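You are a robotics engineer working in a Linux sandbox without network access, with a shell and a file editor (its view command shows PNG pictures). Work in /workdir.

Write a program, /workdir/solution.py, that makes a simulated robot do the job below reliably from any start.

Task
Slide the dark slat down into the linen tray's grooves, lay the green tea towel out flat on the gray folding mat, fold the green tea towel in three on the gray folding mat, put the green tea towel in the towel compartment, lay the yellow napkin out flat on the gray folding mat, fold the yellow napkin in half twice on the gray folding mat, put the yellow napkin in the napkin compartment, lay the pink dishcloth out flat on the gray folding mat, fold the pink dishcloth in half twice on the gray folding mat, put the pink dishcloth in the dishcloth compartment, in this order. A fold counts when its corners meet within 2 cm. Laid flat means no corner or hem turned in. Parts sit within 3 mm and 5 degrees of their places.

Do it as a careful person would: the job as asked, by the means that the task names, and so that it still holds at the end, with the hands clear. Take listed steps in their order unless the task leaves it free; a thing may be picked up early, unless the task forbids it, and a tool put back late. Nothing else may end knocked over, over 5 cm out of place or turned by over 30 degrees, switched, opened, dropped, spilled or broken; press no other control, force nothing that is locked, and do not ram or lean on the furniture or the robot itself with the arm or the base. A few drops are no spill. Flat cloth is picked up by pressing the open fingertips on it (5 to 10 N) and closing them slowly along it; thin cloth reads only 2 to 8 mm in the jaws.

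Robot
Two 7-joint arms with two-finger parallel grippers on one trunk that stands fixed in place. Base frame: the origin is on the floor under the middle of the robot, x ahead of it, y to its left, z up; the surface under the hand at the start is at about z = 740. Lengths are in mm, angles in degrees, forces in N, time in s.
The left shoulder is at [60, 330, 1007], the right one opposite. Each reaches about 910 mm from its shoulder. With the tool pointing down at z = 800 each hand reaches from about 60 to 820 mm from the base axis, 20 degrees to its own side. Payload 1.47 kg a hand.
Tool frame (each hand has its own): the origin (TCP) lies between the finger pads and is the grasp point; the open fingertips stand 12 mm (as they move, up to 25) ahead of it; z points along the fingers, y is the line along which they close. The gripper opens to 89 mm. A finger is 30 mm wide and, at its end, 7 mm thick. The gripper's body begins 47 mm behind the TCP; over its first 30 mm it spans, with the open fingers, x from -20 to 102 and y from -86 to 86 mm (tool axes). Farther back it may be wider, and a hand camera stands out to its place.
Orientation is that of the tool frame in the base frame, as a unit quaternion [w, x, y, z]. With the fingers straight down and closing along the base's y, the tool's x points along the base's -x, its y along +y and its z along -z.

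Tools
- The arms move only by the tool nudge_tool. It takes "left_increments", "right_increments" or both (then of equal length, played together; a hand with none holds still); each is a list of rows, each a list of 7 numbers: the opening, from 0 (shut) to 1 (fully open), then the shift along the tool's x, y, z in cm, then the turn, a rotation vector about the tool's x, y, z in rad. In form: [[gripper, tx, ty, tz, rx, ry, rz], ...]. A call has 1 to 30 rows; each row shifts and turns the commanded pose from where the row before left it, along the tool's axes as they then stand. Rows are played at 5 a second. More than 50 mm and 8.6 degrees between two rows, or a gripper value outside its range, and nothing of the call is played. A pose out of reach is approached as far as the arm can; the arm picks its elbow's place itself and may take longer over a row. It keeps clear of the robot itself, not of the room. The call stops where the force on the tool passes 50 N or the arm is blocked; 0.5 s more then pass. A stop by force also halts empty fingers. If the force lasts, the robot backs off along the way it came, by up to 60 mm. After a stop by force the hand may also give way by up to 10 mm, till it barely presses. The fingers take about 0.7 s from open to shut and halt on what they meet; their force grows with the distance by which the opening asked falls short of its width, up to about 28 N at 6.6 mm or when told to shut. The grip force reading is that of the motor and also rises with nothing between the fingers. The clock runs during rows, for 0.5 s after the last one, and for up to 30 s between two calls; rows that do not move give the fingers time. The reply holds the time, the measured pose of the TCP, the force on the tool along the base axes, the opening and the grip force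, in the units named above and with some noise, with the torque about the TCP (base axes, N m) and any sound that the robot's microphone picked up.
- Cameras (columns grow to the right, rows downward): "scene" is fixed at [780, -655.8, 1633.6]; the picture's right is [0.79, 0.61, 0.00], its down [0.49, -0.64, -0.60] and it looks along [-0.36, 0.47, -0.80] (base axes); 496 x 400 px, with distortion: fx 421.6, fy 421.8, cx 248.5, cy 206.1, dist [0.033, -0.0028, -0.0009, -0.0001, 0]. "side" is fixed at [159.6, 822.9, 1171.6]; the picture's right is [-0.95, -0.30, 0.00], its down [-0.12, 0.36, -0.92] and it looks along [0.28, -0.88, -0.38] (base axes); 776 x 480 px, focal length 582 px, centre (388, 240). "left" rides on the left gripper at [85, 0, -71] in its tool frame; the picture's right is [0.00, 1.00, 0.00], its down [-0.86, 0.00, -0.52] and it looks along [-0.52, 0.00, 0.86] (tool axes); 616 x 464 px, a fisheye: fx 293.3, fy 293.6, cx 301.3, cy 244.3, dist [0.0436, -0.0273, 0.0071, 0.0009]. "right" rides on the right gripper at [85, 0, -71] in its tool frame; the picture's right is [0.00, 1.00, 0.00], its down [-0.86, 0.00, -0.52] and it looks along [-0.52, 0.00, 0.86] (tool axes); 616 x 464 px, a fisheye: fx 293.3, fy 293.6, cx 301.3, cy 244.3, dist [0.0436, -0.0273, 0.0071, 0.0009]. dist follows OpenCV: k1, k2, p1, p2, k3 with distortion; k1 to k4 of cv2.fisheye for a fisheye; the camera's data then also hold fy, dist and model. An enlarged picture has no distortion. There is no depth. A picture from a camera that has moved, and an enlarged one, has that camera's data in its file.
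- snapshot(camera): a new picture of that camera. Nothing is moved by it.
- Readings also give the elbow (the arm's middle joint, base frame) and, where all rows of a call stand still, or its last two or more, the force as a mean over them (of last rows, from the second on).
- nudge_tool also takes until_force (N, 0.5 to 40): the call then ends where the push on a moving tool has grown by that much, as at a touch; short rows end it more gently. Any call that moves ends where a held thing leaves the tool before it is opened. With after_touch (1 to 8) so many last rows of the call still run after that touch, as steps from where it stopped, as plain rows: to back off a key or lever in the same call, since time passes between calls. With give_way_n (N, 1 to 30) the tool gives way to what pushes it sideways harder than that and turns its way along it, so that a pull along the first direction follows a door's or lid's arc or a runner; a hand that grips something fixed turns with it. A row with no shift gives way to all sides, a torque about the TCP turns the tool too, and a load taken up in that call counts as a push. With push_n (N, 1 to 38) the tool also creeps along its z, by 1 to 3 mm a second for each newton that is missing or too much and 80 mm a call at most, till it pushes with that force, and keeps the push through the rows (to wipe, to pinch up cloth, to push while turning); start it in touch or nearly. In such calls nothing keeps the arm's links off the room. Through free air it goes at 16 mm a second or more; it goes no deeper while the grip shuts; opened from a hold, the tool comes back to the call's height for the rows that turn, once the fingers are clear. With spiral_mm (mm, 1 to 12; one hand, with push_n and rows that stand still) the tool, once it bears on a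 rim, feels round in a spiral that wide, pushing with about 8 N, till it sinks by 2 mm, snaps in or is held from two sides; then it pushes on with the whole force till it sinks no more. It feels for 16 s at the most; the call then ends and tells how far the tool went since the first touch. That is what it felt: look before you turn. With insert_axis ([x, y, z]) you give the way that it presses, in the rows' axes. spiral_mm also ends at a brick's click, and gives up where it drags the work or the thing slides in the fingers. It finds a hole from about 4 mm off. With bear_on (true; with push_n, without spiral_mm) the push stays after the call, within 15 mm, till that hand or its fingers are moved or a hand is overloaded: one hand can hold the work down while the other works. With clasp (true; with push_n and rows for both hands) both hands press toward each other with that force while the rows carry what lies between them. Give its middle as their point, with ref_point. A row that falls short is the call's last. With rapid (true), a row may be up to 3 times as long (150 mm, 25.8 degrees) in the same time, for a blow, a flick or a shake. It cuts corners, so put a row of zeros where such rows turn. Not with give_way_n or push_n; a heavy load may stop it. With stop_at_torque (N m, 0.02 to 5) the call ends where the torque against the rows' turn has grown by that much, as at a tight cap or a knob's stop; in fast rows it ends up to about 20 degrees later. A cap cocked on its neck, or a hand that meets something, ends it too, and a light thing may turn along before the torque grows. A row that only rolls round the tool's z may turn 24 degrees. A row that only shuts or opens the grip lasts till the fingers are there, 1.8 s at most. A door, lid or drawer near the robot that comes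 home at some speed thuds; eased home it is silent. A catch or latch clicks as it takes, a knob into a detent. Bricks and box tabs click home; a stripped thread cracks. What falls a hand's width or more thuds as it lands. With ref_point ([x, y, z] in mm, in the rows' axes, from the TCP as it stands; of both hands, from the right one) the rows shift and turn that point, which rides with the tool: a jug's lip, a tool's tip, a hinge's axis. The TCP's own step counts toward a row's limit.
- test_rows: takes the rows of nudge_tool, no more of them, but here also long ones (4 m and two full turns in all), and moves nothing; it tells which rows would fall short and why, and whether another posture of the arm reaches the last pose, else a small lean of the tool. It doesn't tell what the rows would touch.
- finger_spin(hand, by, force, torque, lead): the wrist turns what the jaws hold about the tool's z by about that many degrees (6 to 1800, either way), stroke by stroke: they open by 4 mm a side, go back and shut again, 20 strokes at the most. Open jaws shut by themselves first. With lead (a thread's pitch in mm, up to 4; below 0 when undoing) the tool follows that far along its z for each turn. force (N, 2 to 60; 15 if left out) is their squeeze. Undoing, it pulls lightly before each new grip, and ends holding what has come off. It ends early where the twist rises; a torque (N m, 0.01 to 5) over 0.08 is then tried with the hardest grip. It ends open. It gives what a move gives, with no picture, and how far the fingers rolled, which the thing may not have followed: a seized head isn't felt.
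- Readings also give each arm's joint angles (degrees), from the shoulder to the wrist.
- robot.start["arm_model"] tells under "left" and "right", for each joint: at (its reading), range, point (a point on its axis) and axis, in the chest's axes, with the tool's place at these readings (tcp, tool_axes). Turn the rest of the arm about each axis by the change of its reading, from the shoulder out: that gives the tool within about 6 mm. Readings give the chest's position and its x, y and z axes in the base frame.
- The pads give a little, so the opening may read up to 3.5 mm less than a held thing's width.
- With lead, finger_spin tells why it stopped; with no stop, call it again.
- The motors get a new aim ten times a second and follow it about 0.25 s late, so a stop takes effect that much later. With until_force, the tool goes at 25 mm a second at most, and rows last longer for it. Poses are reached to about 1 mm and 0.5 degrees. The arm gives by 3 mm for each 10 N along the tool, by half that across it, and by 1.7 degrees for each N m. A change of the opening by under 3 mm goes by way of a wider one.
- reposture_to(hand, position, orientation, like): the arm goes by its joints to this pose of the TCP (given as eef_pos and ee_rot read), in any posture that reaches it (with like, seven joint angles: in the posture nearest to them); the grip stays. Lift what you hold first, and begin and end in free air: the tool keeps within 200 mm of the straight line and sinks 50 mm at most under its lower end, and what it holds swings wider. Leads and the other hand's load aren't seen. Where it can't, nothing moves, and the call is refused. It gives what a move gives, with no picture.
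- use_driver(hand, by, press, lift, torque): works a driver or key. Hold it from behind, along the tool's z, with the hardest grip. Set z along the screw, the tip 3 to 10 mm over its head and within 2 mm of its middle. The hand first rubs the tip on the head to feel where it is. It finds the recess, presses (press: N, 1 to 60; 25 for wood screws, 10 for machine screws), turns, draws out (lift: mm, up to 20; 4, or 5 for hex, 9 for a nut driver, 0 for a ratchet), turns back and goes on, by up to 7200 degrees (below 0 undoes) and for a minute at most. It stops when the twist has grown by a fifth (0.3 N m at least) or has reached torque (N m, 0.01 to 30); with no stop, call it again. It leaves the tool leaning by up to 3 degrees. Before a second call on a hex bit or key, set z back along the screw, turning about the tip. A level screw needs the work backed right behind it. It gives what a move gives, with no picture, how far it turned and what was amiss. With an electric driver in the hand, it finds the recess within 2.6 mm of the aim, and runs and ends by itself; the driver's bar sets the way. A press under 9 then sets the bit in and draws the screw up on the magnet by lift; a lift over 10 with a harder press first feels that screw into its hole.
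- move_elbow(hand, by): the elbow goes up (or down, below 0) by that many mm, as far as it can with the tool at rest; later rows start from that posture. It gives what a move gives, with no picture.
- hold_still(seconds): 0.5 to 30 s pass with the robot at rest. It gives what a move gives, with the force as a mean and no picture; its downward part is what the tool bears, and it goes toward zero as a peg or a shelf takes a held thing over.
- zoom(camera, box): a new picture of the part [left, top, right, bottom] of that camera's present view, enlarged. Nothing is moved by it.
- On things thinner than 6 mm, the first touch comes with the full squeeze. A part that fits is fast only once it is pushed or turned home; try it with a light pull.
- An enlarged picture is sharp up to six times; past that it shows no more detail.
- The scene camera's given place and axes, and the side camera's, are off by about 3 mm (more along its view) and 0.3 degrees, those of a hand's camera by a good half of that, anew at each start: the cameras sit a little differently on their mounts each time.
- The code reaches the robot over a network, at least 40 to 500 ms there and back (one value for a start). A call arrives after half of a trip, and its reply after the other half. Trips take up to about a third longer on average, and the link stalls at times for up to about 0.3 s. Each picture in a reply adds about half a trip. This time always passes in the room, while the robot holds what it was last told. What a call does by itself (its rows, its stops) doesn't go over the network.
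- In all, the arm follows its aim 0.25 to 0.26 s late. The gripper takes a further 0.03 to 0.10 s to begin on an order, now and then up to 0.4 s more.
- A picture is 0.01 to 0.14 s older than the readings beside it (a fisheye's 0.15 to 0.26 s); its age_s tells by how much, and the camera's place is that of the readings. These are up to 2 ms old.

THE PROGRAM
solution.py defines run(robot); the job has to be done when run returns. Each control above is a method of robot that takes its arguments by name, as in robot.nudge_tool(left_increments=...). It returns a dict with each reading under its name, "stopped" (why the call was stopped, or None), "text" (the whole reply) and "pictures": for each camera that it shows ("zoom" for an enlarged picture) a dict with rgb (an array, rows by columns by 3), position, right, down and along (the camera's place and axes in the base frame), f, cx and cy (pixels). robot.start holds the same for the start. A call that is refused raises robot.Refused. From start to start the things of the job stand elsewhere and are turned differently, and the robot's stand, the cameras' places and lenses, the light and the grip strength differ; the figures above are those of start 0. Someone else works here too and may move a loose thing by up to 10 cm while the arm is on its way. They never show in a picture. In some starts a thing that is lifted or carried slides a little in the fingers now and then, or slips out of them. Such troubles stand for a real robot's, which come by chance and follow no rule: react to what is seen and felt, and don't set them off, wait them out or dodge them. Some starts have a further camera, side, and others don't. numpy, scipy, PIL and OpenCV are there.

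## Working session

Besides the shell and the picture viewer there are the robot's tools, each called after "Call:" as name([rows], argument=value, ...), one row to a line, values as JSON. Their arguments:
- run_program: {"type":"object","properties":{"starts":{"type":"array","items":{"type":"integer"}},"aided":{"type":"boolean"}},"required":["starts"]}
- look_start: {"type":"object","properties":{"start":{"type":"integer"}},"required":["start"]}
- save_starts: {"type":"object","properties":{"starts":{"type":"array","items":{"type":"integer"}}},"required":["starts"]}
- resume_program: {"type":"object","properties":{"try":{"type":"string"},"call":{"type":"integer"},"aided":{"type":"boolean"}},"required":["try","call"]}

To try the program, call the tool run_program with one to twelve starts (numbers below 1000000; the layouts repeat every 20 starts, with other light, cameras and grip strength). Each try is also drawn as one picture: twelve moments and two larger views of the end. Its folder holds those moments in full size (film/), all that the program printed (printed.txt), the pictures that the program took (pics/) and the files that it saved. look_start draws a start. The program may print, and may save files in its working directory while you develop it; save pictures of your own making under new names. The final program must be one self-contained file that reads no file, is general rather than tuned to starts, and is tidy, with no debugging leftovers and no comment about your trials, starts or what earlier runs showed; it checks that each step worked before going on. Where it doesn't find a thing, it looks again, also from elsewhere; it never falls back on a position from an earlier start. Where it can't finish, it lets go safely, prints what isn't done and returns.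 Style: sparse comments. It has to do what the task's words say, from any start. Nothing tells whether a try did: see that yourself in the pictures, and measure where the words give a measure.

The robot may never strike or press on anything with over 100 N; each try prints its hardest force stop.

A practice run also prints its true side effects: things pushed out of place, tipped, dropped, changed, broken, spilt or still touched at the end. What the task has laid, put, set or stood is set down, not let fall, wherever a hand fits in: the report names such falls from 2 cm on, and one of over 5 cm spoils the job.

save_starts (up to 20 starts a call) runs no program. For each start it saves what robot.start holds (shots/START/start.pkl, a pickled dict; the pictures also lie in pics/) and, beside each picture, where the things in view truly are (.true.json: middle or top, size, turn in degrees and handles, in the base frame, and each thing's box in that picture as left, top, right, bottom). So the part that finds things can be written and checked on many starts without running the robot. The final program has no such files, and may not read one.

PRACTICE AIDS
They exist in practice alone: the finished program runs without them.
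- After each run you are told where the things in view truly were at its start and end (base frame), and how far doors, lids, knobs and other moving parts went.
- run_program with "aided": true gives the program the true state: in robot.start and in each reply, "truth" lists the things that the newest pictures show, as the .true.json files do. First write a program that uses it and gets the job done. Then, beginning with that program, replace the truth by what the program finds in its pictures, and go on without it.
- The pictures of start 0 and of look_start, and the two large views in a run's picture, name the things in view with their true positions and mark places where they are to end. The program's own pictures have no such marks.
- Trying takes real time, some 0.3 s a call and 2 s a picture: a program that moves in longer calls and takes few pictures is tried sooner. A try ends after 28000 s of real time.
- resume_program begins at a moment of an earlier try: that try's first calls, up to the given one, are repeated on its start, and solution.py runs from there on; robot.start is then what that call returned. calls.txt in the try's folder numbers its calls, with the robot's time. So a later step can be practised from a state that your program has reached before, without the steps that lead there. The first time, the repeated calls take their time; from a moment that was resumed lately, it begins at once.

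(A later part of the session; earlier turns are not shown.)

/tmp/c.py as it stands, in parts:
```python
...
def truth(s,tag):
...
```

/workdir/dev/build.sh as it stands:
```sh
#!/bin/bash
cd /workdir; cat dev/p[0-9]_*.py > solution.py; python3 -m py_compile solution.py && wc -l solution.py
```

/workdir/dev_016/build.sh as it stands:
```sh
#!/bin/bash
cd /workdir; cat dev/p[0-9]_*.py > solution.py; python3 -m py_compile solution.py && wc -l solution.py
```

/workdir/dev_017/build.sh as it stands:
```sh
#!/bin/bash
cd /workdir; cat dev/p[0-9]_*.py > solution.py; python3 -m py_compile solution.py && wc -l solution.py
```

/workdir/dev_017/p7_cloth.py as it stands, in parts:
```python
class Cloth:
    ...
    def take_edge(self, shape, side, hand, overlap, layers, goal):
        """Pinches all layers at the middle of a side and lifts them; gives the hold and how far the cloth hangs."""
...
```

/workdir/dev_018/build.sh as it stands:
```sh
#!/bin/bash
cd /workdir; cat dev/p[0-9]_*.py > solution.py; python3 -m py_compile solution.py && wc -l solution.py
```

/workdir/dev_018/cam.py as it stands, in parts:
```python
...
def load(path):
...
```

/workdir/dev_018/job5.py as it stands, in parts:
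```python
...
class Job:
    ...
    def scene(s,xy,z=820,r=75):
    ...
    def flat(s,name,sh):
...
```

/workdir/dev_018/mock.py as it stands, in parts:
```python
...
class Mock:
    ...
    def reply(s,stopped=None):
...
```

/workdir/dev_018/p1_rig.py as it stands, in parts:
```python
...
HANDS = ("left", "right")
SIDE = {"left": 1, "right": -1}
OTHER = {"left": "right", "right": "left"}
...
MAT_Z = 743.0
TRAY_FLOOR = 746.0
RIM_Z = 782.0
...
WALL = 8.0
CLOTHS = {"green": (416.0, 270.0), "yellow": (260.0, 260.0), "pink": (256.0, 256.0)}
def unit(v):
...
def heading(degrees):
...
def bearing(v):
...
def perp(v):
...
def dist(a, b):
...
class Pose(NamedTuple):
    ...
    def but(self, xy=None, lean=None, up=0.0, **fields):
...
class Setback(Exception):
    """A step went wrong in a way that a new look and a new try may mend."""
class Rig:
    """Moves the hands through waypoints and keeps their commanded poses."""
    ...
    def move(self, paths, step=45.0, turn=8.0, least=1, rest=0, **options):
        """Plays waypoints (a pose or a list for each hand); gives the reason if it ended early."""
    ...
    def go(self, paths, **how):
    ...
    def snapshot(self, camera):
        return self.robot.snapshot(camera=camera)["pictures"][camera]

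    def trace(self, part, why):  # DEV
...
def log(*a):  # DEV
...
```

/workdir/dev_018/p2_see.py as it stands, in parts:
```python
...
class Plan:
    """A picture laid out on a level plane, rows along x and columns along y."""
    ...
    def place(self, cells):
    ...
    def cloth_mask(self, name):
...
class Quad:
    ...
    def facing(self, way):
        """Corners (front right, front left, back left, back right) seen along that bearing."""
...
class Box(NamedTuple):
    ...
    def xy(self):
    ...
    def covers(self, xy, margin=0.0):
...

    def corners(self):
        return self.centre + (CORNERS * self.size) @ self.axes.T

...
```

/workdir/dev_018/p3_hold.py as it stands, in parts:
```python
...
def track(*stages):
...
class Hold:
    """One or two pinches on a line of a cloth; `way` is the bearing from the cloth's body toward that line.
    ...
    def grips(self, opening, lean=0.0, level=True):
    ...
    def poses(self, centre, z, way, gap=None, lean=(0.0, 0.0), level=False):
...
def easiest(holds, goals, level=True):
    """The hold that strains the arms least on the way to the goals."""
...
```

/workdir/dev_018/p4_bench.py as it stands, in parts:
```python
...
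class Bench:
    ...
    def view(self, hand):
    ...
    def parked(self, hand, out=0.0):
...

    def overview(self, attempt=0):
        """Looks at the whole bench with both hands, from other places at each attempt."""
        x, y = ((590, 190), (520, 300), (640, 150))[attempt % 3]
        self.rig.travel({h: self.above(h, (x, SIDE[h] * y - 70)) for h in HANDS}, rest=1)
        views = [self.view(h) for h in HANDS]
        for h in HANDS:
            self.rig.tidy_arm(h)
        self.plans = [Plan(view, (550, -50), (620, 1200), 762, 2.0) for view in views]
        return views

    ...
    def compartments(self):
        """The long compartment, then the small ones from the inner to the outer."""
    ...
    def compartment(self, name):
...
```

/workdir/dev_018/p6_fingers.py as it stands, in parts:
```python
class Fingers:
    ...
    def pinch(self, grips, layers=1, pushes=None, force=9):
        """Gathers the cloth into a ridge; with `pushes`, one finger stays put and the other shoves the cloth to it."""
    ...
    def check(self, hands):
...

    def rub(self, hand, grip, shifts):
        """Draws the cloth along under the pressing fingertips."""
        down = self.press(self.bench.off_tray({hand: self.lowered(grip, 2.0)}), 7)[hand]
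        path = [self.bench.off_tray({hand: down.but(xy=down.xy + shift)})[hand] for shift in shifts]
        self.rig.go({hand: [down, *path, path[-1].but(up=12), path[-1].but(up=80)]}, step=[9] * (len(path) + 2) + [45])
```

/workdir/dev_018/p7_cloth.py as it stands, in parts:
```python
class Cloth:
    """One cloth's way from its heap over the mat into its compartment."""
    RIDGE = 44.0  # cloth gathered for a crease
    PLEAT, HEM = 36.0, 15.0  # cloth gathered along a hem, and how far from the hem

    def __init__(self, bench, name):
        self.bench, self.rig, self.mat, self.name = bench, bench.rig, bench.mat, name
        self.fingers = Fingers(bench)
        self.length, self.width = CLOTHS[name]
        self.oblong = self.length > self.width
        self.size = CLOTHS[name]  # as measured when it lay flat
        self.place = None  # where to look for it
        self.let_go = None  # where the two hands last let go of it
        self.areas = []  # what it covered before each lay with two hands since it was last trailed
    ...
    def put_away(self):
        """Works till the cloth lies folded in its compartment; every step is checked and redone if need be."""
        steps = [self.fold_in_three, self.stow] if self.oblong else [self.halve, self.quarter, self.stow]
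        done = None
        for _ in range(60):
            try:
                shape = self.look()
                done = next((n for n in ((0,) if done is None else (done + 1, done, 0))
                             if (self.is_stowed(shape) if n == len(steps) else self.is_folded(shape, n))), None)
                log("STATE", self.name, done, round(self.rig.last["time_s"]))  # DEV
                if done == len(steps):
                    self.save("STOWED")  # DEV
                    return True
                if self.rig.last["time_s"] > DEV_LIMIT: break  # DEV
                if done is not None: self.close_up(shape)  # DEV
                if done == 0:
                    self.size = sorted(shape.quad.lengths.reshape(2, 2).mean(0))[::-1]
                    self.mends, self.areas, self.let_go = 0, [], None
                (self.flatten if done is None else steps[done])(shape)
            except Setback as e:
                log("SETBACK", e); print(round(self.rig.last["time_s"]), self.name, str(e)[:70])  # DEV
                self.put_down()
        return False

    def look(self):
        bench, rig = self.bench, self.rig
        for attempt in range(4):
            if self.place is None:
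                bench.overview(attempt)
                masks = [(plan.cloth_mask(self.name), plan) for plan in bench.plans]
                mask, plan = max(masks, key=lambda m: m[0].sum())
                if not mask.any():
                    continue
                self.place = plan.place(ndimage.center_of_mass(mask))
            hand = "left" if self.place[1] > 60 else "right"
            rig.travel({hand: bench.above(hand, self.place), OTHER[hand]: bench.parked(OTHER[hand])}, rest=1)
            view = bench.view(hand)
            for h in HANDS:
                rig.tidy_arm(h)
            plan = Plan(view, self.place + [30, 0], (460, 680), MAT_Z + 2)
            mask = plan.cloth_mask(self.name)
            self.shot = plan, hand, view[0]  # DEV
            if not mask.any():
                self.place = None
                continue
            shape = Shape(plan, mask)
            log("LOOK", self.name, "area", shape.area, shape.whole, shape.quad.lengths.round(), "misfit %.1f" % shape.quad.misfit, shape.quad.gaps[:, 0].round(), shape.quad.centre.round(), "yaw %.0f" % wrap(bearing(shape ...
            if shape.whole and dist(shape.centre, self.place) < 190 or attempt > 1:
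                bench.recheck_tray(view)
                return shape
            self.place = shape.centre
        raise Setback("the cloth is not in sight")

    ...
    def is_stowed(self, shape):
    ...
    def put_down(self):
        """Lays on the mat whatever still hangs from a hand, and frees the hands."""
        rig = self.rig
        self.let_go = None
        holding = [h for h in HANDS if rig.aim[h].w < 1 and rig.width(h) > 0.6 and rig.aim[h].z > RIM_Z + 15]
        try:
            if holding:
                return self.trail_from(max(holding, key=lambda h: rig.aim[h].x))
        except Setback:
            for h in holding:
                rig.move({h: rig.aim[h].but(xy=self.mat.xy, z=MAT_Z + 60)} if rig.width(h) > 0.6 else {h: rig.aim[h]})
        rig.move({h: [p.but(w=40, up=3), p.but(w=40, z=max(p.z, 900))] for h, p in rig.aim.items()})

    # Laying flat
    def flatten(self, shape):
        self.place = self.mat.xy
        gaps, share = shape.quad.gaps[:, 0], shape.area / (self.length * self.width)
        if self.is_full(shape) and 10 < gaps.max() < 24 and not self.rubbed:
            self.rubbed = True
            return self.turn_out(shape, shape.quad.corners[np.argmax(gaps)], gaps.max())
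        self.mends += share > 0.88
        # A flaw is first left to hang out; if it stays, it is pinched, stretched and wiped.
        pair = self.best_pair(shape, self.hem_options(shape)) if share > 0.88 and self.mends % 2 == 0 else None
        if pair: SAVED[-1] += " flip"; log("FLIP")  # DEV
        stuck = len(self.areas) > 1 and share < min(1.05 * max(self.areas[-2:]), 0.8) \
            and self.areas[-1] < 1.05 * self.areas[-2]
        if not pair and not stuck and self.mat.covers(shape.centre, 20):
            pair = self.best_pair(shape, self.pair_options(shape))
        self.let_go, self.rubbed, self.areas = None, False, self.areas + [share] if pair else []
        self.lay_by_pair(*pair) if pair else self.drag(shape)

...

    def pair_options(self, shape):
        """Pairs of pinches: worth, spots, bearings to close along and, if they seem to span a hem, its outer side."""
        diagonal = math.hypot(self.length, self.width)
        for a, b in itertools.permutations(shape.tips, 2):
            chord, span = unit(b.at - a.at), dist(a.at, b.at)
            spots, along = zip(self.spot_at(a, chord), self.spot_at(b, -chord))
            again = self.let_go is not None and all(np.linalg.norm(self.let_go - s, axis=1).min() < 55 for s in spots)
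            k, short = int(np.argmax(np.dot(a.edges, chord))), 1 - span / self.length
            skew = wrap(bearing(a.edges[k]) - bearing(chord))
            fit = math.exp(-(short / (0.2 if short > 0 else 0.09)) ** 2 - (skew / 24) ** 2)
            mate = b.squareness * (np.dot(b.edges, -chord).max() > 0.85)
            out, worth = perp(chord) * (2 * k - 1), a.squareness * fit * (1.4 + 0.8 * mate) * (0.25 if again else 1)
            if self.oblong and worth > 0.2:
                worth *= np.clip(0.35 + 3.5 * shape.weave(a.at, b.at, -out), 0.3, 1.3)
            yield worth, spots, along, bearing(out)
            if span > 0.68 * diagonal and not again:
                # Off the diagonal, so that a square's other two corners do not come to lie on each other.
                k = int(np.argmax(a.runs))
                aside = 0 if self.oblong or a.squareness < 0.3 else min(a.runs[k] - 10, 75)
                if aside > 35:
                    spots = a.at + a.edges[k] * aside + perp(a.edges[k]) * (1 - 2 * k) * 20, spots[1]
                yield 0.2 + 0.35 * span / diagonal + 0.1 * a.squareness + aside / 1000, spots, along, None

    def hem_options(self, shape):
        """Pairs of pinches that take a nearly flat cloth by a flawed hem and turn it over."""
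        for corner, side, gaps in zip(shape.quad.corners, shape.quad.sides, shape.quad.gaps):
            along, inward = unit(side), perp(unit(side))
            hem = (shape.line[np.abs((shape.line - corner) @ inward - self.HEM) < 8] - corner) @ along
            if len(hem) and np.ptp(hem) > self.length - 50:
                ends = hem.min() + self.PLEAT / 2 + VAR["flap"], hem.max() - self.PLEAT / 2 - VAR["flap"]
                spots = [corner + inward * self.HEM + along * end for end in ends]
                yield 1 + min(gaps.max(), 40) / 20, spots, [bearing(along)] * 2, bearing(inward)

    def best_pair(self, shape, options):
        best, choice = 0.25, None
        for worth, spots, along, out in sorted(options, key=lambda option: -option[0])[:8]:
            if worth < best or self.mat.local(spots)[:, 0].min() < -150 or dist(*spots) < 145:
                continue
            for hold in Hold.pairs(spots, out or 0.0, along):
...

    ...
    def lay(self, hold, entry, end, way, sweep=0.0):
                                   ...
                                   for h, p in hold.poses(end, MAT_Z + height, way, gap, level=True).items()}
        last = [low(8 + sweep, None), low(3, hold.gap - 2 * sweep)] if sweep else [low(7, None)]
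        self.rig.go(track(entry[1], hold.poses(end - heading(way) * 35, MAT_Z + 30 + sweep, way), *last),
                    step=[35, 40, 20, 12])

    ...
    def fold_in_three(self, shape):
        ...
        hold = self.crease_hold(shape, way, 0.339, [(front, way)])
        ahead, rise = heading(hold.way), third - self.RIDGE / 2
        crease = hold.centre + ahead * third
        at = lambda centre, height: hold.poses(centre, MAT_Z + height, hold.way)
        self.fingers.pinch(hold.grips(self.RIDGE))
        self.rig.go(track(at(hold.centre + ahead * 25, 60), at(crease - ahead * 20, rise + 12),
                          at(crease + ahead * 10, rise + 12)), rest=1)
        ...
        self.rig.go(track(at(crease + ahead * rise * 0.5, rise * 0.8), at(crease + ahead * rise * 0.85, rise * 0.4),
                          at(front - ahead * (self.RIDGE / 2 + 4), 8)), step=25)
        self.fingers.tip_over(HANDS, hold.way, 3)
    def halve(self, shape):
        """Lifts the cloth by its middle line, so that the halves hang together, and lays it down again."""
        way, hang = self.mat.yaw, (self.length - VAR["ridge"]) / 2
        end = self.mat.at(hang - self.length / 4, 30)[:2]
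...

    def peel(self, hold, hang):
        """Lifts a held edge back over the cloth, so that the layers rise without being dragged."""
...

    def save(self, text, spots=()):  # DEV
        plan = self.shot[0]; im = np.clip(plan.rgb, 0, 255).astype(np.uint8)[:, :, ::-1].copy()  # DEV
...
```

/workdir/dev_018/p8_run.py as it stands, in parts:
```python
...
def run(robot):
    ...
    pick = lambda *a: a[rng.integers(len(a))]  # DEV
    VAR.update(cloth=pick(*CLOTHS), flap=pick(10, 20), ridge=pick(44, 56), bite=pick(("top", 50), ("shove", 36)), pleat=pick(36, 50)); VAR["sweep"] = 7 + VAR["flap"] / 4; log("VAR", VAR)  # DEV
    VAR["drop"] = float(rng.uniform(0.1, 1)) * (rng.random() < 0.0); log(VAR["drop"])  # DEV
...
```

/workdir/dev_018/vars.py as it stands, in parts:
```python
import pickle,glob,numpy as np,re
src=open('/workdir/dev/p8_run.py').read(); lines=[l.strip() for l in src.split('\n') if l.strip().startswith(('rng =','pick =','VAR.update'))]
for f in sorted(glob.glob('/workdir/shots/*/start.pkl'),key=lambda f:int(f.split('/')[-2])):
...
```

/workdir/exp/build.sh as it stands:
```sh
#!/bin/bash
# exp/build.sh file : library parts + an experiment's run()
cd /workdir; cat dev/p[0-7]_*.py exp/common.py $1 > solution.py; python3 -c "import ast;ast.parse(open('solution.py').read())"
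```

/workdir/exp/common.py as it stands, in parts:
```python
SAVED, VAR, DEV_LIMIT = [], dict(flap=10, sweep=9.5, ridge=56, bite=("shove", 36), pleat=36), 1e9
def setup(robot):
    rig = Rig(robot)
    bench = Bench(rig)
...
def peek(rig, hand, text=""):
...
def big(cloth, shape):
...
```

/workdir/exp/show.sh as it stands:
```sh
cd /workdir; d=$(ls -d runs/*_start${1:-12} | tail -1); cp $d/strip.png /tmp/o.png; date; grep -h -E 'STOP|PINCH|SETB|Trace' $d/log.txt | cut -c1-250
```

```bash
cd /workdir; for s in 2 39 45 13 1 19 8 11 12 34 38; do grep -B1 -E 'STOP (the call|force|the force|stopped by|.*50 N)' runs/018_start$s/log.txt | grep -v "row's line" | cut -c1-520 | sed "s/err \[[^]]*\] //g; s/^/$s /" | head -6; done; grep -h -o 'STOP [^/]*' runs/01[78]_start*/log.txt | sed 's/[0-9.]\+/N/g' | sort | uniq -c | sort -rn
```

```text
2   211.4 n16 l [288, 51, 746, 180, 0, -6, 0] F [-3.7, 1.9, 8.7] w 2.6 q [116, 5, -63, 155, 24, 20, 31] | r [288, -71, 746, -180, 0, 6, 0] F [-0.3, -1.0, 0.4] w 1.9 q [17, -1, 31, 158, 14, 18, 34] 
2   212.8 n3 l [288, 51, 743, 180, 0, -6, 0] F [-9.7, 7.4, 28.4] w 2.6 q [115, 6, -63, 154, 24, 21, 31] | r [288, -71, 743, -180, 0, 6, 0] F [-0.1, 0.3, 2.4] w 1.9 q [17, 0, 31, 158, 14, 18, 35] STOP stopped in row 3 (left hand): the force on the tool passed its limit at 50 N (the readings are from after the stop); the commanded pose is now the measured one // left joints allow a turn about the tool's z of: [210.0, -170.0] / right joints allow a turn about the tool'
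2 --
2   226.0 n13 l [397, 63, 1003, 180, 0, 0, 0] F [-0.5, 0.3, -0.5] w 2.5 q [93, -15, -49, 117, -12, 74, 48] | r [397, -82, 1003, -180, 0, 0, 0] F [0.3, -0.9, 0.4] w 2.4 q [9, -13, 24, 119, 6, 72, 31] 
2 --
2   317.6 n7 l [397, 69, 1003, 180, 0, 0, 0] F [-0.1, -0.7, 0.3] w 2.5 q [85, -14, -43, 118, -10, 73, 46] | r [397, -88, 1003, -180, 0, 0, 0] F [1.3, 0.5, -0.7] w 2.5 q [32, -13, 3, 120, 1, 72, 35] 
39   159.7 n6 l [583, 74, 1038, 180, 0, 0, 0] F [0.4, -0.2, 0.1] w 2.3 q [58, 27, -45, 73, 18, 87, 15] | r [584, -88, 1038, -180, 0, 0, 0] F [-0.9, 0.4, -0.6] w 2.6 q [29, 20, -6, 76, 2, 84, 24] 
39   163.7 n16 l [284, 61, 746, 180, 0, -2, 0] F [-0.1, -0.4, 0.1] w 2.3 q [86, 1, -35, 156, 4, 23, 47] | r [285, -77, 746, -180, 0, 2, 0] F [-0.2, -0.1, 0.5] w 2.6 q [41, 0, 7, 157, 2, 22, 46] STOP stopped in row 16 (right hand): the force on the tool passed its limit at 50 N (the readings are from after the stop); the commanded pose is now the measured one // left joints allow a turn about the tool's z of: [220.0, -130.0] / right joints allow a turn about the t
39 --
39   178.3 n14 l [393, 59, 1003, 180, 0, -4, 0] F [0.2, 0.0, 0.4] w 2.3 q [73, -14, -32, 120, -5, 69, 43] | r [394, -74, 1003, -180, 0, 4, 0] F [0.1, 0.2, 0.3] w 1.8 q [31, -13, 4, 122, 4, 69, 33] 
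39 --
39   307.2 n10 r [330, -68, 1040, -180, 12, 0, 89] F [0.4, -0.9, -0.4] w 88.8 q [50, -27, 0, 129, -10, 70, 52] | l [400, 290, 980, 180, 0, 0, 44] F [0.5, 0.0, 0.0] w 44.6 q [119, 48, -130, 134, 35, 82, -27] 
45 PRESS [('left', np.float64(3.9)), ('right', np.float64(8.3))]
45   168.1 n6 l [289, 68, 743, 180, 0, 0, 0] F [-1.0, 0.2, -0.5] w 2.5 q [26, 2, 23, 154, -3, 24, 51] | r [287, -74, 742, -180, 0, 0, 0] F [0.0, -1.8, 2.5] w 3.1 q [-45, -12, 98, 154, 26, 27, 30] STOP stopped in row 6 (right hand): the force on the tool passed its limit at 50 N (the readings are from after the stop); the commanded pose is now the measured one // left joints allow a turn about the tool's z of: [230.0, -120.0] / right joints allow a turn about the to
45 --
45   180.2 n7 l [394, 56, 999, 180, 0, -4, 0] F [-0.2, 0.3, 0.1] w 2.4 q [23, -12, 13, 120, 6, 69, 34] | r [394, -74, 999, -180, 0, 4, 0] F [-0.1, -0.7, -0.5] w 2.9 q [-30, -28, 55, 122, 27, 75, 14] 
45 --
45   271.1 n7 l [394, 53, 999, 180, 0, 0, 0] F [0.3, -0.3, 0.6] w 2.9 q [16, -10, 22, 118, 3, 71, 36] | r [394, -102, 999, -180, 0, 0, 0] F [-0.7, -0.4, 1.3] w 2.3 q [10, -16, 22, 123, 6, 72, 29] 
    176 STOP stopped in row N (left hand): the force on the tool changed by as much as was asked; the commanded pose now lies on the row's line, as far along as the tool got 
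     52 STOP stopped in row N (right hand): the force on the tool changed by as much as was asked; the commanded pose now lies on the row's line, as far along as the tool got 
     28 STOP reposture 
     20 STOP stopped in row N (left hand): the arm was blocked (arm near the other arm); the commanded pose is now the measured one 
     20 STOP astray 
      8 STOP stopped in row N (right hand): the force on the tool passed its limit at N N (the readings are from after the stop) (hand on the other arm); the commanded pose is now the measured one 
      5 STOP stopped in row N (right hand): the force on the tool passed its limit at N N (the readings are from after the stop); the commanded pose is now the measured one 
      5 STOP stopped in row N (left hand): the force on the tool passed its limit at N N (the readings are from after the stop) (hand on the other arm); the commanded pose is now the measured one 
      4 STOP stopped in row N (left hand): the held thing left the tool; the commanded pose is now the measured one 
      3 STOP stopped in row N (right hand): the held thing left the tool; the commanded pose is now the measured one 
      1 STOP stopped in row N (left hand): the force on the tool passed its limit at N N (the readings are from after the stop); the commanded pose is now the measured one 
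```

```bash
cd /workdir; python3 - <<'E'
import re
p='dev/p7_cloth.py'; s=open(p).read()
a=s.index("    def peel(self"); b=s.index("    def save(self")
s=s[:a]+'''    def take_edge(self, shape, side, hand, layers, goal):
        """Shoves the middle of an edge into a ridge, which catches every layer, and peels the cloth up by it."""
        edge, out, length = shape.edge(side)
        play = float(np.clip(self.mat.room(edge, out) - 3, 2, 5))
        opening, hang = self.BITE + play, length - self.BITE
        hold = easiest([Hold({hand: edge - out * (self.BITE - opening / 2)}, bearing(out))], [goal])
        self.save("edge %.0f" % self.mat.room(edge, out), hold.spots.values())  # DEV
        self.fingers.pinch(hold.grips(opening, 2.0 + layers), layers, {hand: -out})
        self.rig.go(hold.poses(hold.centre - out * hang * 0.75, MAT_Z + hang * 0.8 + 20, hold.way))
        return hold, hang

    def quarter(self, shape):
        """Hangs the strip from one end, lays its lower half down backward and brings the held end over it."""
        way = self.mat.yaw - 90 * VAR.get("end", 1)
        hold, hang = self.take_edge(shape, way, "right", 2, (self.mat.xy, way))
        ahead = heading(way)
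        at = lambda centre, height, lean=0.0: hold.poses(centre, MAT_Z + height, way, lean=lean * ahead)
        free_end = self.mat.xy + ahead * hang / 3
        back, end = free_end - ahead * (hang - 3), free_end - ahead * (self.BITE + self.DRAG)
        self.rig.go(at(free_end + ahead * 60, hang + 20), rest=1)
        self.fingers.check(hold.hands)
        self.rig.go(track(at(free_end - ahead * 35, hang - 35), at(back + ahead * 25, 35), at(back, 22)), step=[35, 40, 20])
        radius = dist(back, end) / 2
        self.rig.go(track(*[at((back + end) / 2 - ahead * radius * math.cos(t * math.pi),
                               22 - 10 * t + radius * math.sin(t * math.pi), 40 * max(2 * t - 1, 0))
                            for t in np.linspace(0.125, 1, 8)]), rest=1)
        self.fingers.roll_out("right", 40, self.BITE)

    def stow(self, shape):
        """Takes the folded cloth by an edge and draws it over the rim into its compartment."""
        box = self.bench.compartment(self.name)
        hand = "left" if box.xy[1] > 60 else "right"
        if self.oblong:
            side, way, wall, layers, lean = self.mat.yaw + 180, box.yaw + 90, box.size[1] / 2, 3, 35
        else:
            side, way, wall, layers, lean = self.mat.yaw + 90 * VAR.get("end", 1), box.yaw, box.size[0] / 2, 4, 22
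        hold, hang = self.take_edge(shape, VAR.get("side", side), hand, layers, (box.xy, way))
        ahead, top = heading(way), RIM_Z + hang + 25
        at = lambda along, z, lean=0.0: hold.poses(box.xy + ahead * along, z, way, lean=lean * ahead)
        start, end = -wall - WALL - 8, (hang - self.BITE - self.DRAG) / 2
        self.rig.go(track(hold.poses(self.rig.aim[hand].xy, top, hold.way), at(start, top)), rest=1)
        self.fingers.check(hold.hands)
        self.place = box.xy
        self.rig.go(track(at(start, top - 48), at(start + 0.65 * hang, RIM_Z + 0.6 * hang - 10),
                          at(end - 30, RIM_Z + 14, lean / 2), at(end, TRAY_FLOOR + 12, lean)), step=25, rest=1)
        self.fingers.roll_out(hand, 26, self.BITE - 10)

'''+s[b:]
s=s.replace('''    PLEAT, HEM = 36.0, 15.0  # cloth gathered along a hem, and how far from the hem
''','''    PLEAT, HEM = 36.0, 15.0  # cloth gathered along a hem, and how far from the hem
    BITE, DRAG = 48.0, 12.0  # cloth gathered across a layered edge, and how far letting go draws it on
''')
open(p,'w').write(s)
p='dev/p6_fingers.py'; s=open(p).read()
s=s.replace('''    def rub(self''','''    def roll_out(self, hand, opening, stroke):
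        """Opens the leaning fingers and sweeps the lower one over the ridge, which rolls out to the edge."""
        p = self.rig.aim[hand]
        ahead, (level, rise) = unit(p.lean), heading(np.linalg.norm(p.lean)) * opening / 2
        p = p.but(xy=p.xy + ahead * level, up=rise, w=opening)
        self.rig.go({hand: p}, least=2, rest=1)
        p = p.but(xy=p.xy + ahead * stroke, up=1)
        self.rig.go({hand: [p, p.but(up=70)]}, step=[10, 35])

    def rub(self''')
open(p,'w').write(s)
p='dev/p2_see.py'; s=open(p).read()
s=s.replace('''    def corners(self):
        return self.centre''','''    def room(self, xy, way):
        """How far it is from a place on the block to its edge, going that way."""
        local, way = self.local(xy), way @ self.axes[:2, :2]
        k = int(np.argmax(np.abs(way)))
        return self.size[k] / 2 - local[k] * np.sign(way[k])

    def corners(self):
        return self.centre''')
open(p,'w').write(s)
E
cat > exp/e4.py <<'E'


def run(robot):
    rig, bench = setup(robot); VAR["end"] = -1
    cloth = Cloth(bench, "pink"); cloth.place = bench.mat.xy
    shape = cloth.look()
    cloth.quarter(shape)
    shape = top(cloth); big(cloth, shape); print(shape.quad.corners.round())
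    ro = cloth.fingers.roll_out
    def roll(hand, *a):
        peek(rig, hand, "end"); ro(hand, *a)
    cloth.fingers.roll_out = roll
    cloth.stow(shape)
    shape = top(cloth); big(cloth, shape); print(shape.quad.corners.round(), cloth.is_stowed(shape))
E
exp/build.sh exp/e4.py
```

```text
(no output)
```

Call:
resume_program(try="018_start12", call=52)

```text
start 12: the program ran to its end; ended at 139 s after 31 calls; force stops 0; side effects: none; picture: runs/025_start12/film.png
truly, at the start (base frame, mm): dark slat middle [479.0, -466.0, 773.0], turned -20.0 degrees; green tea towel middle [374.0, -418.0, 758.0]; gray folding mat top [401.0, -70.0, 743.0], turned -90.0 degrees; towel compartment top [652.0, -314.0, 746.0], turned -90.0 degrees; yellow napkin middle [387.0, 293.0, 759.0]; napkin compartment top [652.0, -53.0, 746.0], turned -90.0 degrees; pink dishcloth middle [541.0, 346.0, 756.0]; dishcloth compartment top [652.0, 131.0, 746.0], turned -90.0 degrees; linen tray middle [652.0, -130.0, 761.0], turned -90.0 degrees; slat stand middle [479.0, -466.0, 751.0], turned -20.0 degrees
truly, at the end (base frame, mm): dark slat middle [479.0, -466.0, 773.0], turned -20.0 degrees; green tea towel middle [374.0, -418.0, 758.0]; gray folding mat top [401.0, -70.0, 743.0], turned -90.0 degrees; towel compartment top [652.0, -314.0, 746.0], turned -90.0 degrees; yellow napkin middle [387.0, 293.0, 759.0]; napkin compartment top [652.0, -53.0, 746.0], turned -90.0 degrees; pink dishcloth middle [644.0, 130.0, 752.0]; dishcloth compartment top [652.0, 131.0, 746.0], turned -90.0 degrees; slat stand middle [479.0, -466.0, 751.0], turned -20.0 degrees; linen tray middle [652.0, -130.0, 761.0], turned -90.0 degrees
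 [135. 132. 132. 145.] 27 [394. -53.]
[[ 321.   14.]
 [ 328. -121.]
 [ 460. -119.]
 [ 466.   13.]]
 [156. 146. 126. 144.] 27 [639. 133.]
[[562. 206.]
 [572.  51.]
 [715.  74.]
 [706. 200.]] False
```

```bash
cd /workdir; exp/show.sh; cp /tmp/o.png /tmp/a.png; cat > exp/e5.py <<'E'


def run(robot):
    rig, bench = setup(robot); VAR["side"] = 90
    cloth = Cloth(bench, "pink"); cloth.place = bench.mat.xy
    shape = cloth.look()
    cloth.oblong = True; bench.compartment = lambda n: bench.compartments()[0]
    ro = cloth.fingers.roll_out
    def roll(hand, *a):
        peek(rig, hand, "end"); ro(hand, *a)
    cloth.fingers.roll_out = roll
    cloth.stow(shape)
    shape = top(cloth); big(cloth, shape); print(shape.quad.corners.round())
E
exp/build.sh exp/e5.py
```

```text
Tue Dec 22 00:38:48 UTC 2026
PINCH [('right', 8.2)]
PINCH [('left', 7.8)]
```

Call:
resume_program(try="018_start12", call=52)

```text
start 12: the program ran to its end; ended at 116 s after 15 calls; force stops 0; side effects: none; picture: runs/026_start12/film.png
truly, at the start (base frame, mm): dark slat middle [479.0, -466.0, 773.0], turned -20.0 degrees; green tea towel middle [374.0, -418.0, 758.0]; gray folding mat top [401.0, -70.0, 743.0], turned -90.0 degrees; towel compartment top [652.0, -314.0, 746.0], turned -90.0 degrees; yellow napkin middle [387.0, 293.0, 759.0]; napkin compartment top [652.0, -53.0, 746.0], turned -90.0 degrees; pink dishcloth middle [541.0, 346.0, 756.0]; dishcloth compartment top [652.0, 131.0, 746.0], turned -90.0 degrees; linen tray middle [652.0, -130.0, 761.0], turned -90.0 degrees; slat stand middle [479.0, -466.0, 751.0], turned -20.0 degrees
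truly, at the end (base frame, mm): dark slat middle [479.0, -466.0, 773.0], turned -20.0 degrees; green tea towel middle [374.0, -418.0, 758.0]; gray folding mat top [401.0, -70.0, 743.0], turned -90.0 degrees; towel compartment top [652.0, -314.0, 746.0], turned -90.0 degrees; yellow napkin middle [387.0, 293.0, 759.0]; napkin compartment top [652.0, -53.0, 746.0], turned -90.0 degrees; pink dishcloth middle [654.0, -320.0, 750.0]; dishcloth compartment top [652.0, 131.0, 746.0], turned -90.0 degrees; slat stand middle [479.0, -466.0, 751.0], turned -20.0 degrees; linen tray middle [652.0, -130.0, 761.0], turned -90.0 degrees
 [245. 129. 260. 130.] 20 [ 652. -321.]
[[ 582. -200.]
 [ 592. -445.]
 [ 721. -449.]
 [ 712. -189.]]
```

```bash
cd /workdir; exp/show.sh; python3 -c "
import cv2,numpy as np
cv2.imwrite('/tmp/o.png',np.vstack([cv2.imread('/tmp/a.png'),cv2.imread('/tmp/o.png')]))"
```

```text
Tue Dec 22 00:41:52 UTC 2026
PINCH [('right', 8.2)]
```

View /tmp/o.png

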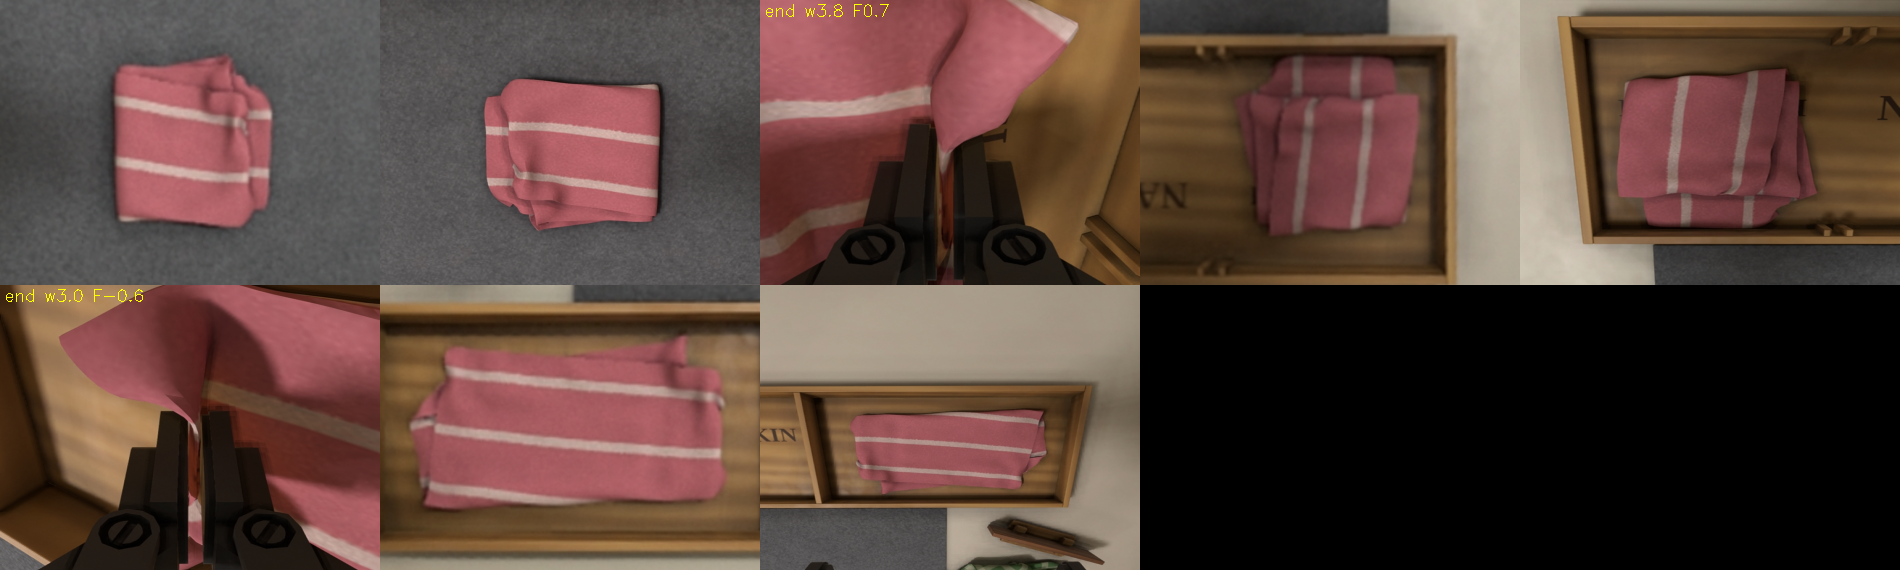

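```bash
cd /workdir; for s in 8 39 38 34; do grep -B4 -A16 -E 'SAVE.*(shove|top)' runs/018_start$s/log.txt | grep -E '^(LOOK|SAVE|EXC)' | head -5| sed "s/^/$s /"; done; echo; grep -h -B3 -E '^STATE (pink|yellow) 1' runs/018_start*/log.txt | grep -E '^(LOOK|EXC)'; echo;  grep -h -B2 -E '^STATE (pink|yellow|green) 0' runs/01[78]_start*/log.txt | grep -E '^(LOOK)'; python3 -c "
import json,glob
f=sorted(glob.glob('/workdir/shots/0/pics/*scene.true.json'))[0]; d=json.load(open(f)); print([x for x in (d if isinstance(d,list) else d.get('things',d.values())) if 'napkin' in str(x)][:1])"
```

```text
8 LOOK yellow area 36088.0 True [271. 135. 265. 132.] misfit 11.1 [ 4. 11.  1.  1.] [395. -43.] yaw 2
8 EXCESS 1 [ 6.9  2.7  0.4 -0.3]
8 SAVE 10 shove 36
8 LOOK yellow area 18987.0 True [134. 137. 136. 142.] misfit 7.8 [3. 3. 3. 8.] [405. -75.] yaw 0
8 EXCESS 2 [9.7 1.9 4.4 4.2]
39 LOOK yellow area 34443.0 True [131. 259. 130. 266.] misfit 7.0 [5. 1. 7. 4.] [393. -32.] yaw -0
39 EXCESS 1 [9.6 3.  2.6 1.8]
39 SAVE 9 shove 36
39 LOOK yellow area 16415.0 True [129. 132. 134. 116.] misfit 11.2 [ 1. 11.  4.  3.] [397. -62.] yaw -7
38 LOOK pink area 31537.0 True [258. 128. 253. 116.] misfit 8.3 [3. 8. 3. 3.] [400. -41.] yaw 2
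38 EXCESS 1 [ 6.6  2.7  2.1 -9.1]
38 SAVE 8 shove 36
38 LOOK pink area 15394.0 True [128. 130. 119. 118.] misfit 7.9 [5. 8. 5. 3.] [399. -67.] yaw -2
38 EXCESS 2 [-7.2  2.7  4.6 -6.4]
34 LOOK yellow area 35346.0 True [268. 133. 259. 133.] misfit 7.7 [8. 3. 2. 1.] [390. -39.] yaw 1
34 EXCESS 1 [8.9 3.4 0.3 3.9]
34 SAVE 6 top 50
34 LOOK yellow area 19033.0 True [142. 132. 138. 137.] misfit 3.8 [3. 4. 2. 2.] [403. -74.] yaw 1
34 EXCESS 2 [12.9  2.3  8.7  7.2]

LOOK pink area 30136.0 True [115. 254. 118. 256.] misfit 6.6 [5. 1. 1. 7.] [397. -36.] yaw -1
EXCESS 1 [  2.2 -11.7   0.7  -8.8]
LOOK pink area 30392.0 True [257. 125. 248. 115.] misfit 11.6 [ 4. 12.  7.  2.] [399. -39.] yaw 2
EXCESS 1 [  6.2  -0.6  -2.2 -10.4]
LOOK pink area 31219.0 True [113. 254. 131. 253.] misfit 7.0 [4. 1. 4. 6.] [394. -42.] yaw 0
EXCESS 1 [  0.2 -13.6   1.7   5. ]
LOOK pink area 33304.0 True [265. 130. 249. 128.] misfit 11.7 [12.  6.  2.  2.] [393. -38.] yaw 1
EXCESS 1 [12.8  3.6 -3.3  1.9]
LOOK yellow area 36003.0 True [267. 134. 266. 134.] misfit 7.0 [5. 7. 2. 1.] [403. -43.] yaw 2
EXCESS 1 [3.2 2.  1.5 1.6]
LOOK yellow area 35346.0 True [268. 133. 259. 133.] misfit 7.7 [8. 3. 2. 1.] [390. -39.] yaw 1
EXCESS 1 [8.9 3.4 0.3 3.9]
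LOOK pink area 31537.0 True [258. 128. 253. 116.] misfit 8.3 [3. 8. 3. 3.] [400. -41.] yaw 2
EXCESS 1 [ 6.6  2.7  2.1 -9.1]
LOOK pink area 32606.0 True [264. 126. 250. 127.] misfit 10.0 [10.  9.  7.  1.] [408. -40.] yaw 4
EXCESS 1 [15.2  1.7  1.4  3.2]
LOOK yellow area 34443.0 True [131. 259. 130. 266.] misfit 7.0 [5. 1. 7. 4.] [393. -32.] yaw -0
EXCESS 1 [9.6 3.  2.6 1.8]
LOOK pink area 33572.0 True [132. 252. 130. 256.] misfit 6.3 [5. 1. 2. 6.] [399. -41.] yaw -1
EXCESS 1 [ 2.6  5.6 -1.9  3.4]
LOOK yellow area 36088.0 True [271. 135. 265. 132.] misfit 11.1 [ 4. 11.  1.  1.] [395. -43.] yaw 2
EXCESS 1 [ 6.9  2.7  0.4 -0.3]

LOOK green area 112449.0 True [269. 416. 270. 416.] misfit 9.3 [404. -39.] yaw -0
LOOK green area 107273.0 True [408. 261. 411. 261.] misfit 7.4 [395. -29.] yaw 1
LOOK green area 112901.0 True [417. 269. 416. 270.] misfit 4.7 [401. -43.] yaw 0
LOOK pink area 65030.0 True [250. 257. 257. 254.] misfit 6.0 [393.  -9.] yaw 0
LOOK pink area 64268.0 True [257. 257. 247. 250.] misfit 11.5 [402. -10.] yaw -0
LOOK yellow area 69442.0 True [260. 264. 265. 261.] misfit 3.4 [397.  -7.] yaw -1
LOOK pink area 65826.0 True [257. 258. 250. 258.] misfit 4.6 [402.  -9.] yaw -0
LOOK yellow area 70402.0 True [265. 267. 268. 260.] misfit 7.2 [407.  -2.] yaw -3
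LOOK yellow area 67354.0 True [255. 256. 265. 258.] misfit 7.4 [410. -15.] yaw 5
LOOK pink area 62725.0 True [248. 250. 250. 249.] misfit 3.2 [402.  -5.] yaw 1
LOOK yellow area 69207.0 True [264. 261. 263. 261.] misfit 6.7 [400.  -6.] yaw -2
LOOK yellow area 68848.0 True [264. 264. 257. 262.] misfit 6.4 [402. -13.] yaw 0
LOOK yellow area 67265.0 True [260. 260. 261. 253.] misfit 7.2 [410.   1.] yaw -4
LOOK pink area 64547.0 True [250. 254. 256. 255.] misfit 10.2 [ 6.  6.  9. 10.] [402.  -3.] yaw 2
LOOK pink area 62945.0 True [245. 250. 252. 256.] misfit 9.2 [9. 9. 8. 3.] [409. -17.] yaw 4
LOOK pink area 64106.0 True [251. 253. 251. 254.] misfit 6.1 [3. 3. 6. 5.] [396.  -6.] yaw -0
LOOK pink area 63734.0 True [255. 253. 251. 248.] misfit 6.1 [6. 5. 2. 2.] [403.  -7.] yaw -0
LOOK pink area 63951.0 True [245. 255. 255. 254.] misfit 4.6 [5. 4. 4. 2.] [398.  -7.] yaw 0
LOOK pink area 63600.0 True [257. 254. 246. 249.] misfit 7.7 [4. 3. 3. 8.] [402.  -7.] yaw -1
LOOK green area 112849.0 True [413. 270. 419. 270.] misfit 5.2 [5. 5. 3. 3.] [402. -47.] yaw 1
LOOK green area 110794.0 True [409. 268. 419. 265.] misfit 7.2 [1. 3. 6. 7.] [402. -45.] yaw -0
LOOK green area 112100.0 True [414. 269. 413. 270.] misfit 4.7 [3. 5. 0. 1.] [401. -32.] yaw 0
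LOOK yellow area 67878.0 True [260. 257. 266. 255.] misfit 7.6 [2. 5. 8. 1.] [405.  -8.] yaw -2
LOOK yellow area 70354.0 True [263. 263. 264. 267.] misfit 3.8 [4. 4. 4. 4.] [400. -10.] yaw 2
LOOK yellow area 70151.0 True [266. 265. 265. 261.] misfit 8.1 [6. 2. 1. 8.] [407. -10.] yaw -1
LOOK yellow area 67578.0 True [252. 261. 265. 257.] misfit 8.6 [1. 4. 4. 2.] [402. -11.] yaw -1
LOOK yellow area 68013.0 True [256. 252. 264. 269.] misfit 6.8 [4. 2. 1. 7.] [405. -13.] yaw 3
LOOK pink area 63257.0 True [251. 252. 250. 251.] misfit 7.8 [5. 3. 8. 4.] [398.  -4.] yaw 1
LOOK pink area 62185.0 True [249. 245. 248. 253.] misfit 5.2 [4. 3. 4. 4.] [396.  -9.] yaw 0
LOOK yellow area 65749.0 True [251. 254. 258. 260.] misfit 10.4 [ 7.  5. 10.  3.] [399. -12.] yaw 2
LOOK pink area 64486.0 True [247. 254. 257. 255.] misfit 6.6 [7. 3. 3. 4.] [401. -10.] yaw 0
LOOK yellow area 70356.0 True [265. 267. 262. 264.] misfit 5.3 [5. 4. 5. 1.] [400. -12.] yaw 0
[{'name': 'yellow napkin', 'centre': [387.0, 293.0, 759.0], 'corners': [[310.0, 293.0, 741.0], [351.0, 198.0, 754.0], [472.0, 328.0, 741.0], [400.0, 419.0, 744.0]], 'top_z': 792.0, 'box': [304, 99, 368, 132]}]
```

```bash
cd /workdir; python3 - <<'E'
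p='dev/p7_cloth.py'; s=open(p).read()
def rep(a,b):
    global s
    assert s.count(a)==1,(s.count(a),a); s=s.replace(a,b)
a=s.index("    def quarter(self"); b=s.index("    def stow(self")
s=s[:a]+'''    def lower_end(self, guess, way):
        """The middle and the bearing of the strip's end that lies on the mat, as the holding hand sees it."""
        plan = Plan(self.bench.view("right"), guess, (240, 120), MAT_Z + 2)
        axes = np.array([heading(way), heading(way + 90)])
        along, across = axes @ (plan.place(np.argwhere(plan.cloth_mask(self.name))) - guess).T
        if len(along) < 2500:
            raise Setback("the strip did not lie down")
        sides = np.percentile(across[along > along.max() - 45], (1, 99))
        ends = [along[np.abs(across - side) < 8].max(initial=-60) for side in sides + [20, -20]]
        turn = np.clip(-bearing([np.ptp(sides) - 40, ends[1] - ends[0]]), -8, 8)
        log("LOWER", np.round(ends), np.round(sides), round(turn))  # DEV
        return guess + [np.mean(ends), sides.mean()] @ axes, way + turn

    def quarter(self, shape):
        """Hangs the strip from one end, lays its lower half down backward and brings the held end over it."""
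        way = self.mat.yaw - 90 * VAR.get("end", 1)
        hold, hang = self.take_edge(shape, way, "right", 2, (self.mat.xy, way))
        ahead = heading(way)
        reach = (shape.quad.facing(way)[:2].mean(0) - shape.edge(way)[0]) @ ahead + self.BITE + self.DRAG
        at = lambda centre, height, lean=0.0: hold.poses(centre, MAT_Z + height, way, lean=lean * heading(way))
        free_end = self.mat.xy + ahead * hang / 3
        back, radius = free_end - ahead * (hang - 3), (hang - reach) / 2
        arc = lambda start, end, shares: track(*[
            at(start + (end - start) * (1 - math.cos(t * math.pi)) / 2, 22 - 10 * t + radius * math.sin(t * math.pi),
               40 * max(2 * t - 1, 0)) for t in shares])
        self.rig.go(at(free_end + ahead * 60, hang + 20), rest=1)
        self.fingers.check(hold.hands)
        self.rig.go(track(at(free_end - ahead * 35, hang - 35), at(back + ahead * 25, 35), at(back, 22)), step=[35, 40, 20])
        self.rig.go(arc(back, free_end - ahead * reach, (0.125, 0.25, 0.375, 0.5)), rest=1)
        free_end, way = self.lower_end(free_end, way)
        self.rig.go(arc(back, free_end - heading(way) * reach, (0.625, 0.75, 0.875, 1.0)), rest=1)
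        self.fingers.roll_out("right", 40, self.BITE)

'''+s[b:]
rep('BITE, DRAG = 48.0, 12.0','BITE, DRAG = 48.0, 8.0')
rep('self.fingers.roll_out(hand, 26, self.BITE - 10)','self.fingers.roll_out(hand, 26, self.BITE - 10 if self.oblong else VAR["stroke"])')
# flatten
rep('''        # A flaw is first left to hang out; if it stays, it is pinched, stretched and wiped.
        pair = self.best_pair(shape, self.hem_options(shape)) if share > 0.88 and self.mends % 2 == 0 else None
        if pair: SAVED[-1] += " flip"; log("FLIP")  # DEV
''','')
rep('''        if not pair and not stuck and self.mat.covers(shape.centre, 20):
            pair = self.best_pair(shape, self.pair_options(shape))
''','''        pair = None
        if not stuck and self.mat.covers(shape.centre, 20):
            pair = self.best_pair(shape, [*self.pair_options(shape, share), *self.side_options(shape, share)])
''')
rep('def pair_options(self, shape):','def pair_options(self, shape, share):')
rep('''            again = self.let_go is not None and all(np.linalg.norm(self.let_go - s, axis=1).min() < 55 for s in spots)
''','''            again = self.held_before(spots)
''')
rep('if self.oblong and worth > 0.2:','if self.oblong and worth > 0.2 and share < 0.8:')
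rep('''    def pair_options(self''','''    def held_before(self, spots):
        return self.let_go is not None and all(np.linalg.norm(self.let_go - s, axis=1).min() < 55 for s in spots)

    def pair_options(self''')
a=s.index("    def hem_options(self"); b=s.index("    def best_pair(self")
s=s[:a]+'''    def side_options(self, shape, share):
        """Pairs of pinches at the ends of the long sides of a cloth that is nearly flat."""
        for corner, side, gaps in zip(shape.quad.corners, shape.quad.sides, shape.quad.gaps):
            along, inward = unit(side), perp(unit(side))
            hem = (shape.line[np.abs((shape.line - corner) @ inward - self.HEM) < 8] - corner) @ along
            if share > 0.78 and len(hem) and abs(np.ptp(hem) - self.length + 15) < 35 and np.median(gaps) < 6:
                inset = self.PLEAT / 2 + self.FLAP
                spots = [corner + inward * self.HEM + along * end for end in (hem.min() + inset, hem.max() - inset)]
                worth = (1.1 - min(gaps.max(), 40) / 150) * (0.4 if self.held_before(spots) else 1)
                yield worth, spots, [bearing(along)] * 2, bearing(-inward)

'''+s[b:]
s=s.replace('VAR["flap"]','self.FLAP').replace('VAR["sweep"]','self.SWEEP').replace('VAR["ridge"]','self.RIDGE')
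rep('''    RIDGE = 44.0  # cloth gathered for a crease
''','''    RIDGE = 56.0  # cloth gathered for a crease
    FLAP, SWEEP = 12.0, 10.0  # cloth left outside a pinch on a hem, and the inward sweep that turns it out
''')
rep('''        self.fingers.pinch(hold.grips(self.RIDGE))
        self.rig.go(track(at(hold.centre + ahead * 25''','''        self.fingers.pinch(hold.grips(ridge))
        self.rig.go(track(at(hold.centre + ahead * 25''')
rep('''ahead, rise = heading(hold.way), third - self.RIDGE / 2''','''ahead, ridge = heading(hold.way), 44.0
        rise = third - ridge / 2''')
rep('at(front - ahead * (self.RIDGE / 2 + 4), 8)','at(front - ahead * (ridge / 2 + 4), 8)')
rep('''[low(8 + sweep, None), low(3, hold.gap - 2 * sweep)]''','''[low(9 + sweep, None), low(5, hold.gap - 2 * sweep)]''')
rep('step=[35, 40, 20, 12])','step=[35, 40, 20, 7])')
# truth
rep('''            log("LOOK", self.name''','''            self.truth()  # DEV
            log("LOOK", self.name''')
rep('''    def save(self''','''    def truth(self):  # DEV
        for t in self.rig.seen or []:  # DEV
            if t["name"].startswith(self.name) and "corners" in t:  # DEV
                c = np.array(t["corners"]); d = np.linalg.norm(c[:, None] - c, axis=2)  # DEV
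                log("TRUTH", c.astype(int).tolist(), "top", t.get("top_z"), "d", np.sort(d[np.triu_indices(4, 1)]).round().astype(int).tolist())  # DEV

    def save(self''')
# untangle
rep('''        rig.move({h: [p.but(w=40, up=3), p.but(w=40, z=max(p.z, 900))] for h, p in rig.aim.items()})
''','''        self.bench.withdraw()
''')
rep('''        done = None
        for _ in range(60):
''','''        done, setbacks = None, 0
        for _ in range(60):
''')
rep('''(shape)
            except Setback as e:
''','''(shape)
                setbacks = 0
            except Setback as e:
''')
rep('''                self.put_down()
        return False''','''                self.put_down()
                setbacks += 1
                if setbacks == 6:
                    break
        return False''')
open(p,'w').write(s)
p='dev/p4_bench.py'; s=open(p).read()
rep('''    def overview(self''','''    def withdraw(self):
        """Opens the hands and takes them up, apart and to their sides, one at a time."""
        rig = self.rig
        rig.move({h: p.but(w=max(p.w, 40), up=3) for h, p in rig.aim.items()}, rest=1)
        for h in sorted(HANDS, key=lambda h: -rig.aim[h].x):
            p, gap = rig.aim[h], rig.aim[h].xy - rig.aim[OTHER[h]].xy
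            p = p.but(z=max(p.z, 850))
            rig.move({h: [p, p.but(xy=p.xy + unit(gap) * np.clip(280 - np.linalg.norm(gap), 0, 70), z=max(p.z, 900))]})
        for h in sorted(HANDS, key=lambda h: SIDE[h] * rig.aim[h].y + rig.aim[h].x / 2):
            rig.move({h: self.parked(h)})

    def overview(self''')
open(p,'w').write(s)
p='dev/p1_rig.py'; s=open(p).read()
rep('''        return self.robot.snapshot(camera=camera)["pictures"][camera]
''','''        reply = self.robot.snapshot(camera=camera)
        self.seen = reply.get("truth")  # DEV
        return reply["pictures"][camera]
''')
open(p,'w').write(s)
p='dev/p8_run.py'; s=open(p).read()
a=s.index("    VAR.update("); b=s.index("    rig = Rig(robot)")
s=s[:a]+'''    VAR.update(cloth=pick(*CLOTHS), stroke=pick(12, 38)); log("VAR", VAR)  # DEV
'''+s[b:]
s=s.replace("{}, 400","{}, 430")
open(p,'w').write(s)
E
sed -i 's/dict(flap=10.*pleat=36)/dict(stroke=12)/' exp/common.py; exp/build.sh exp/e4.py
```

```text
(no output)
```

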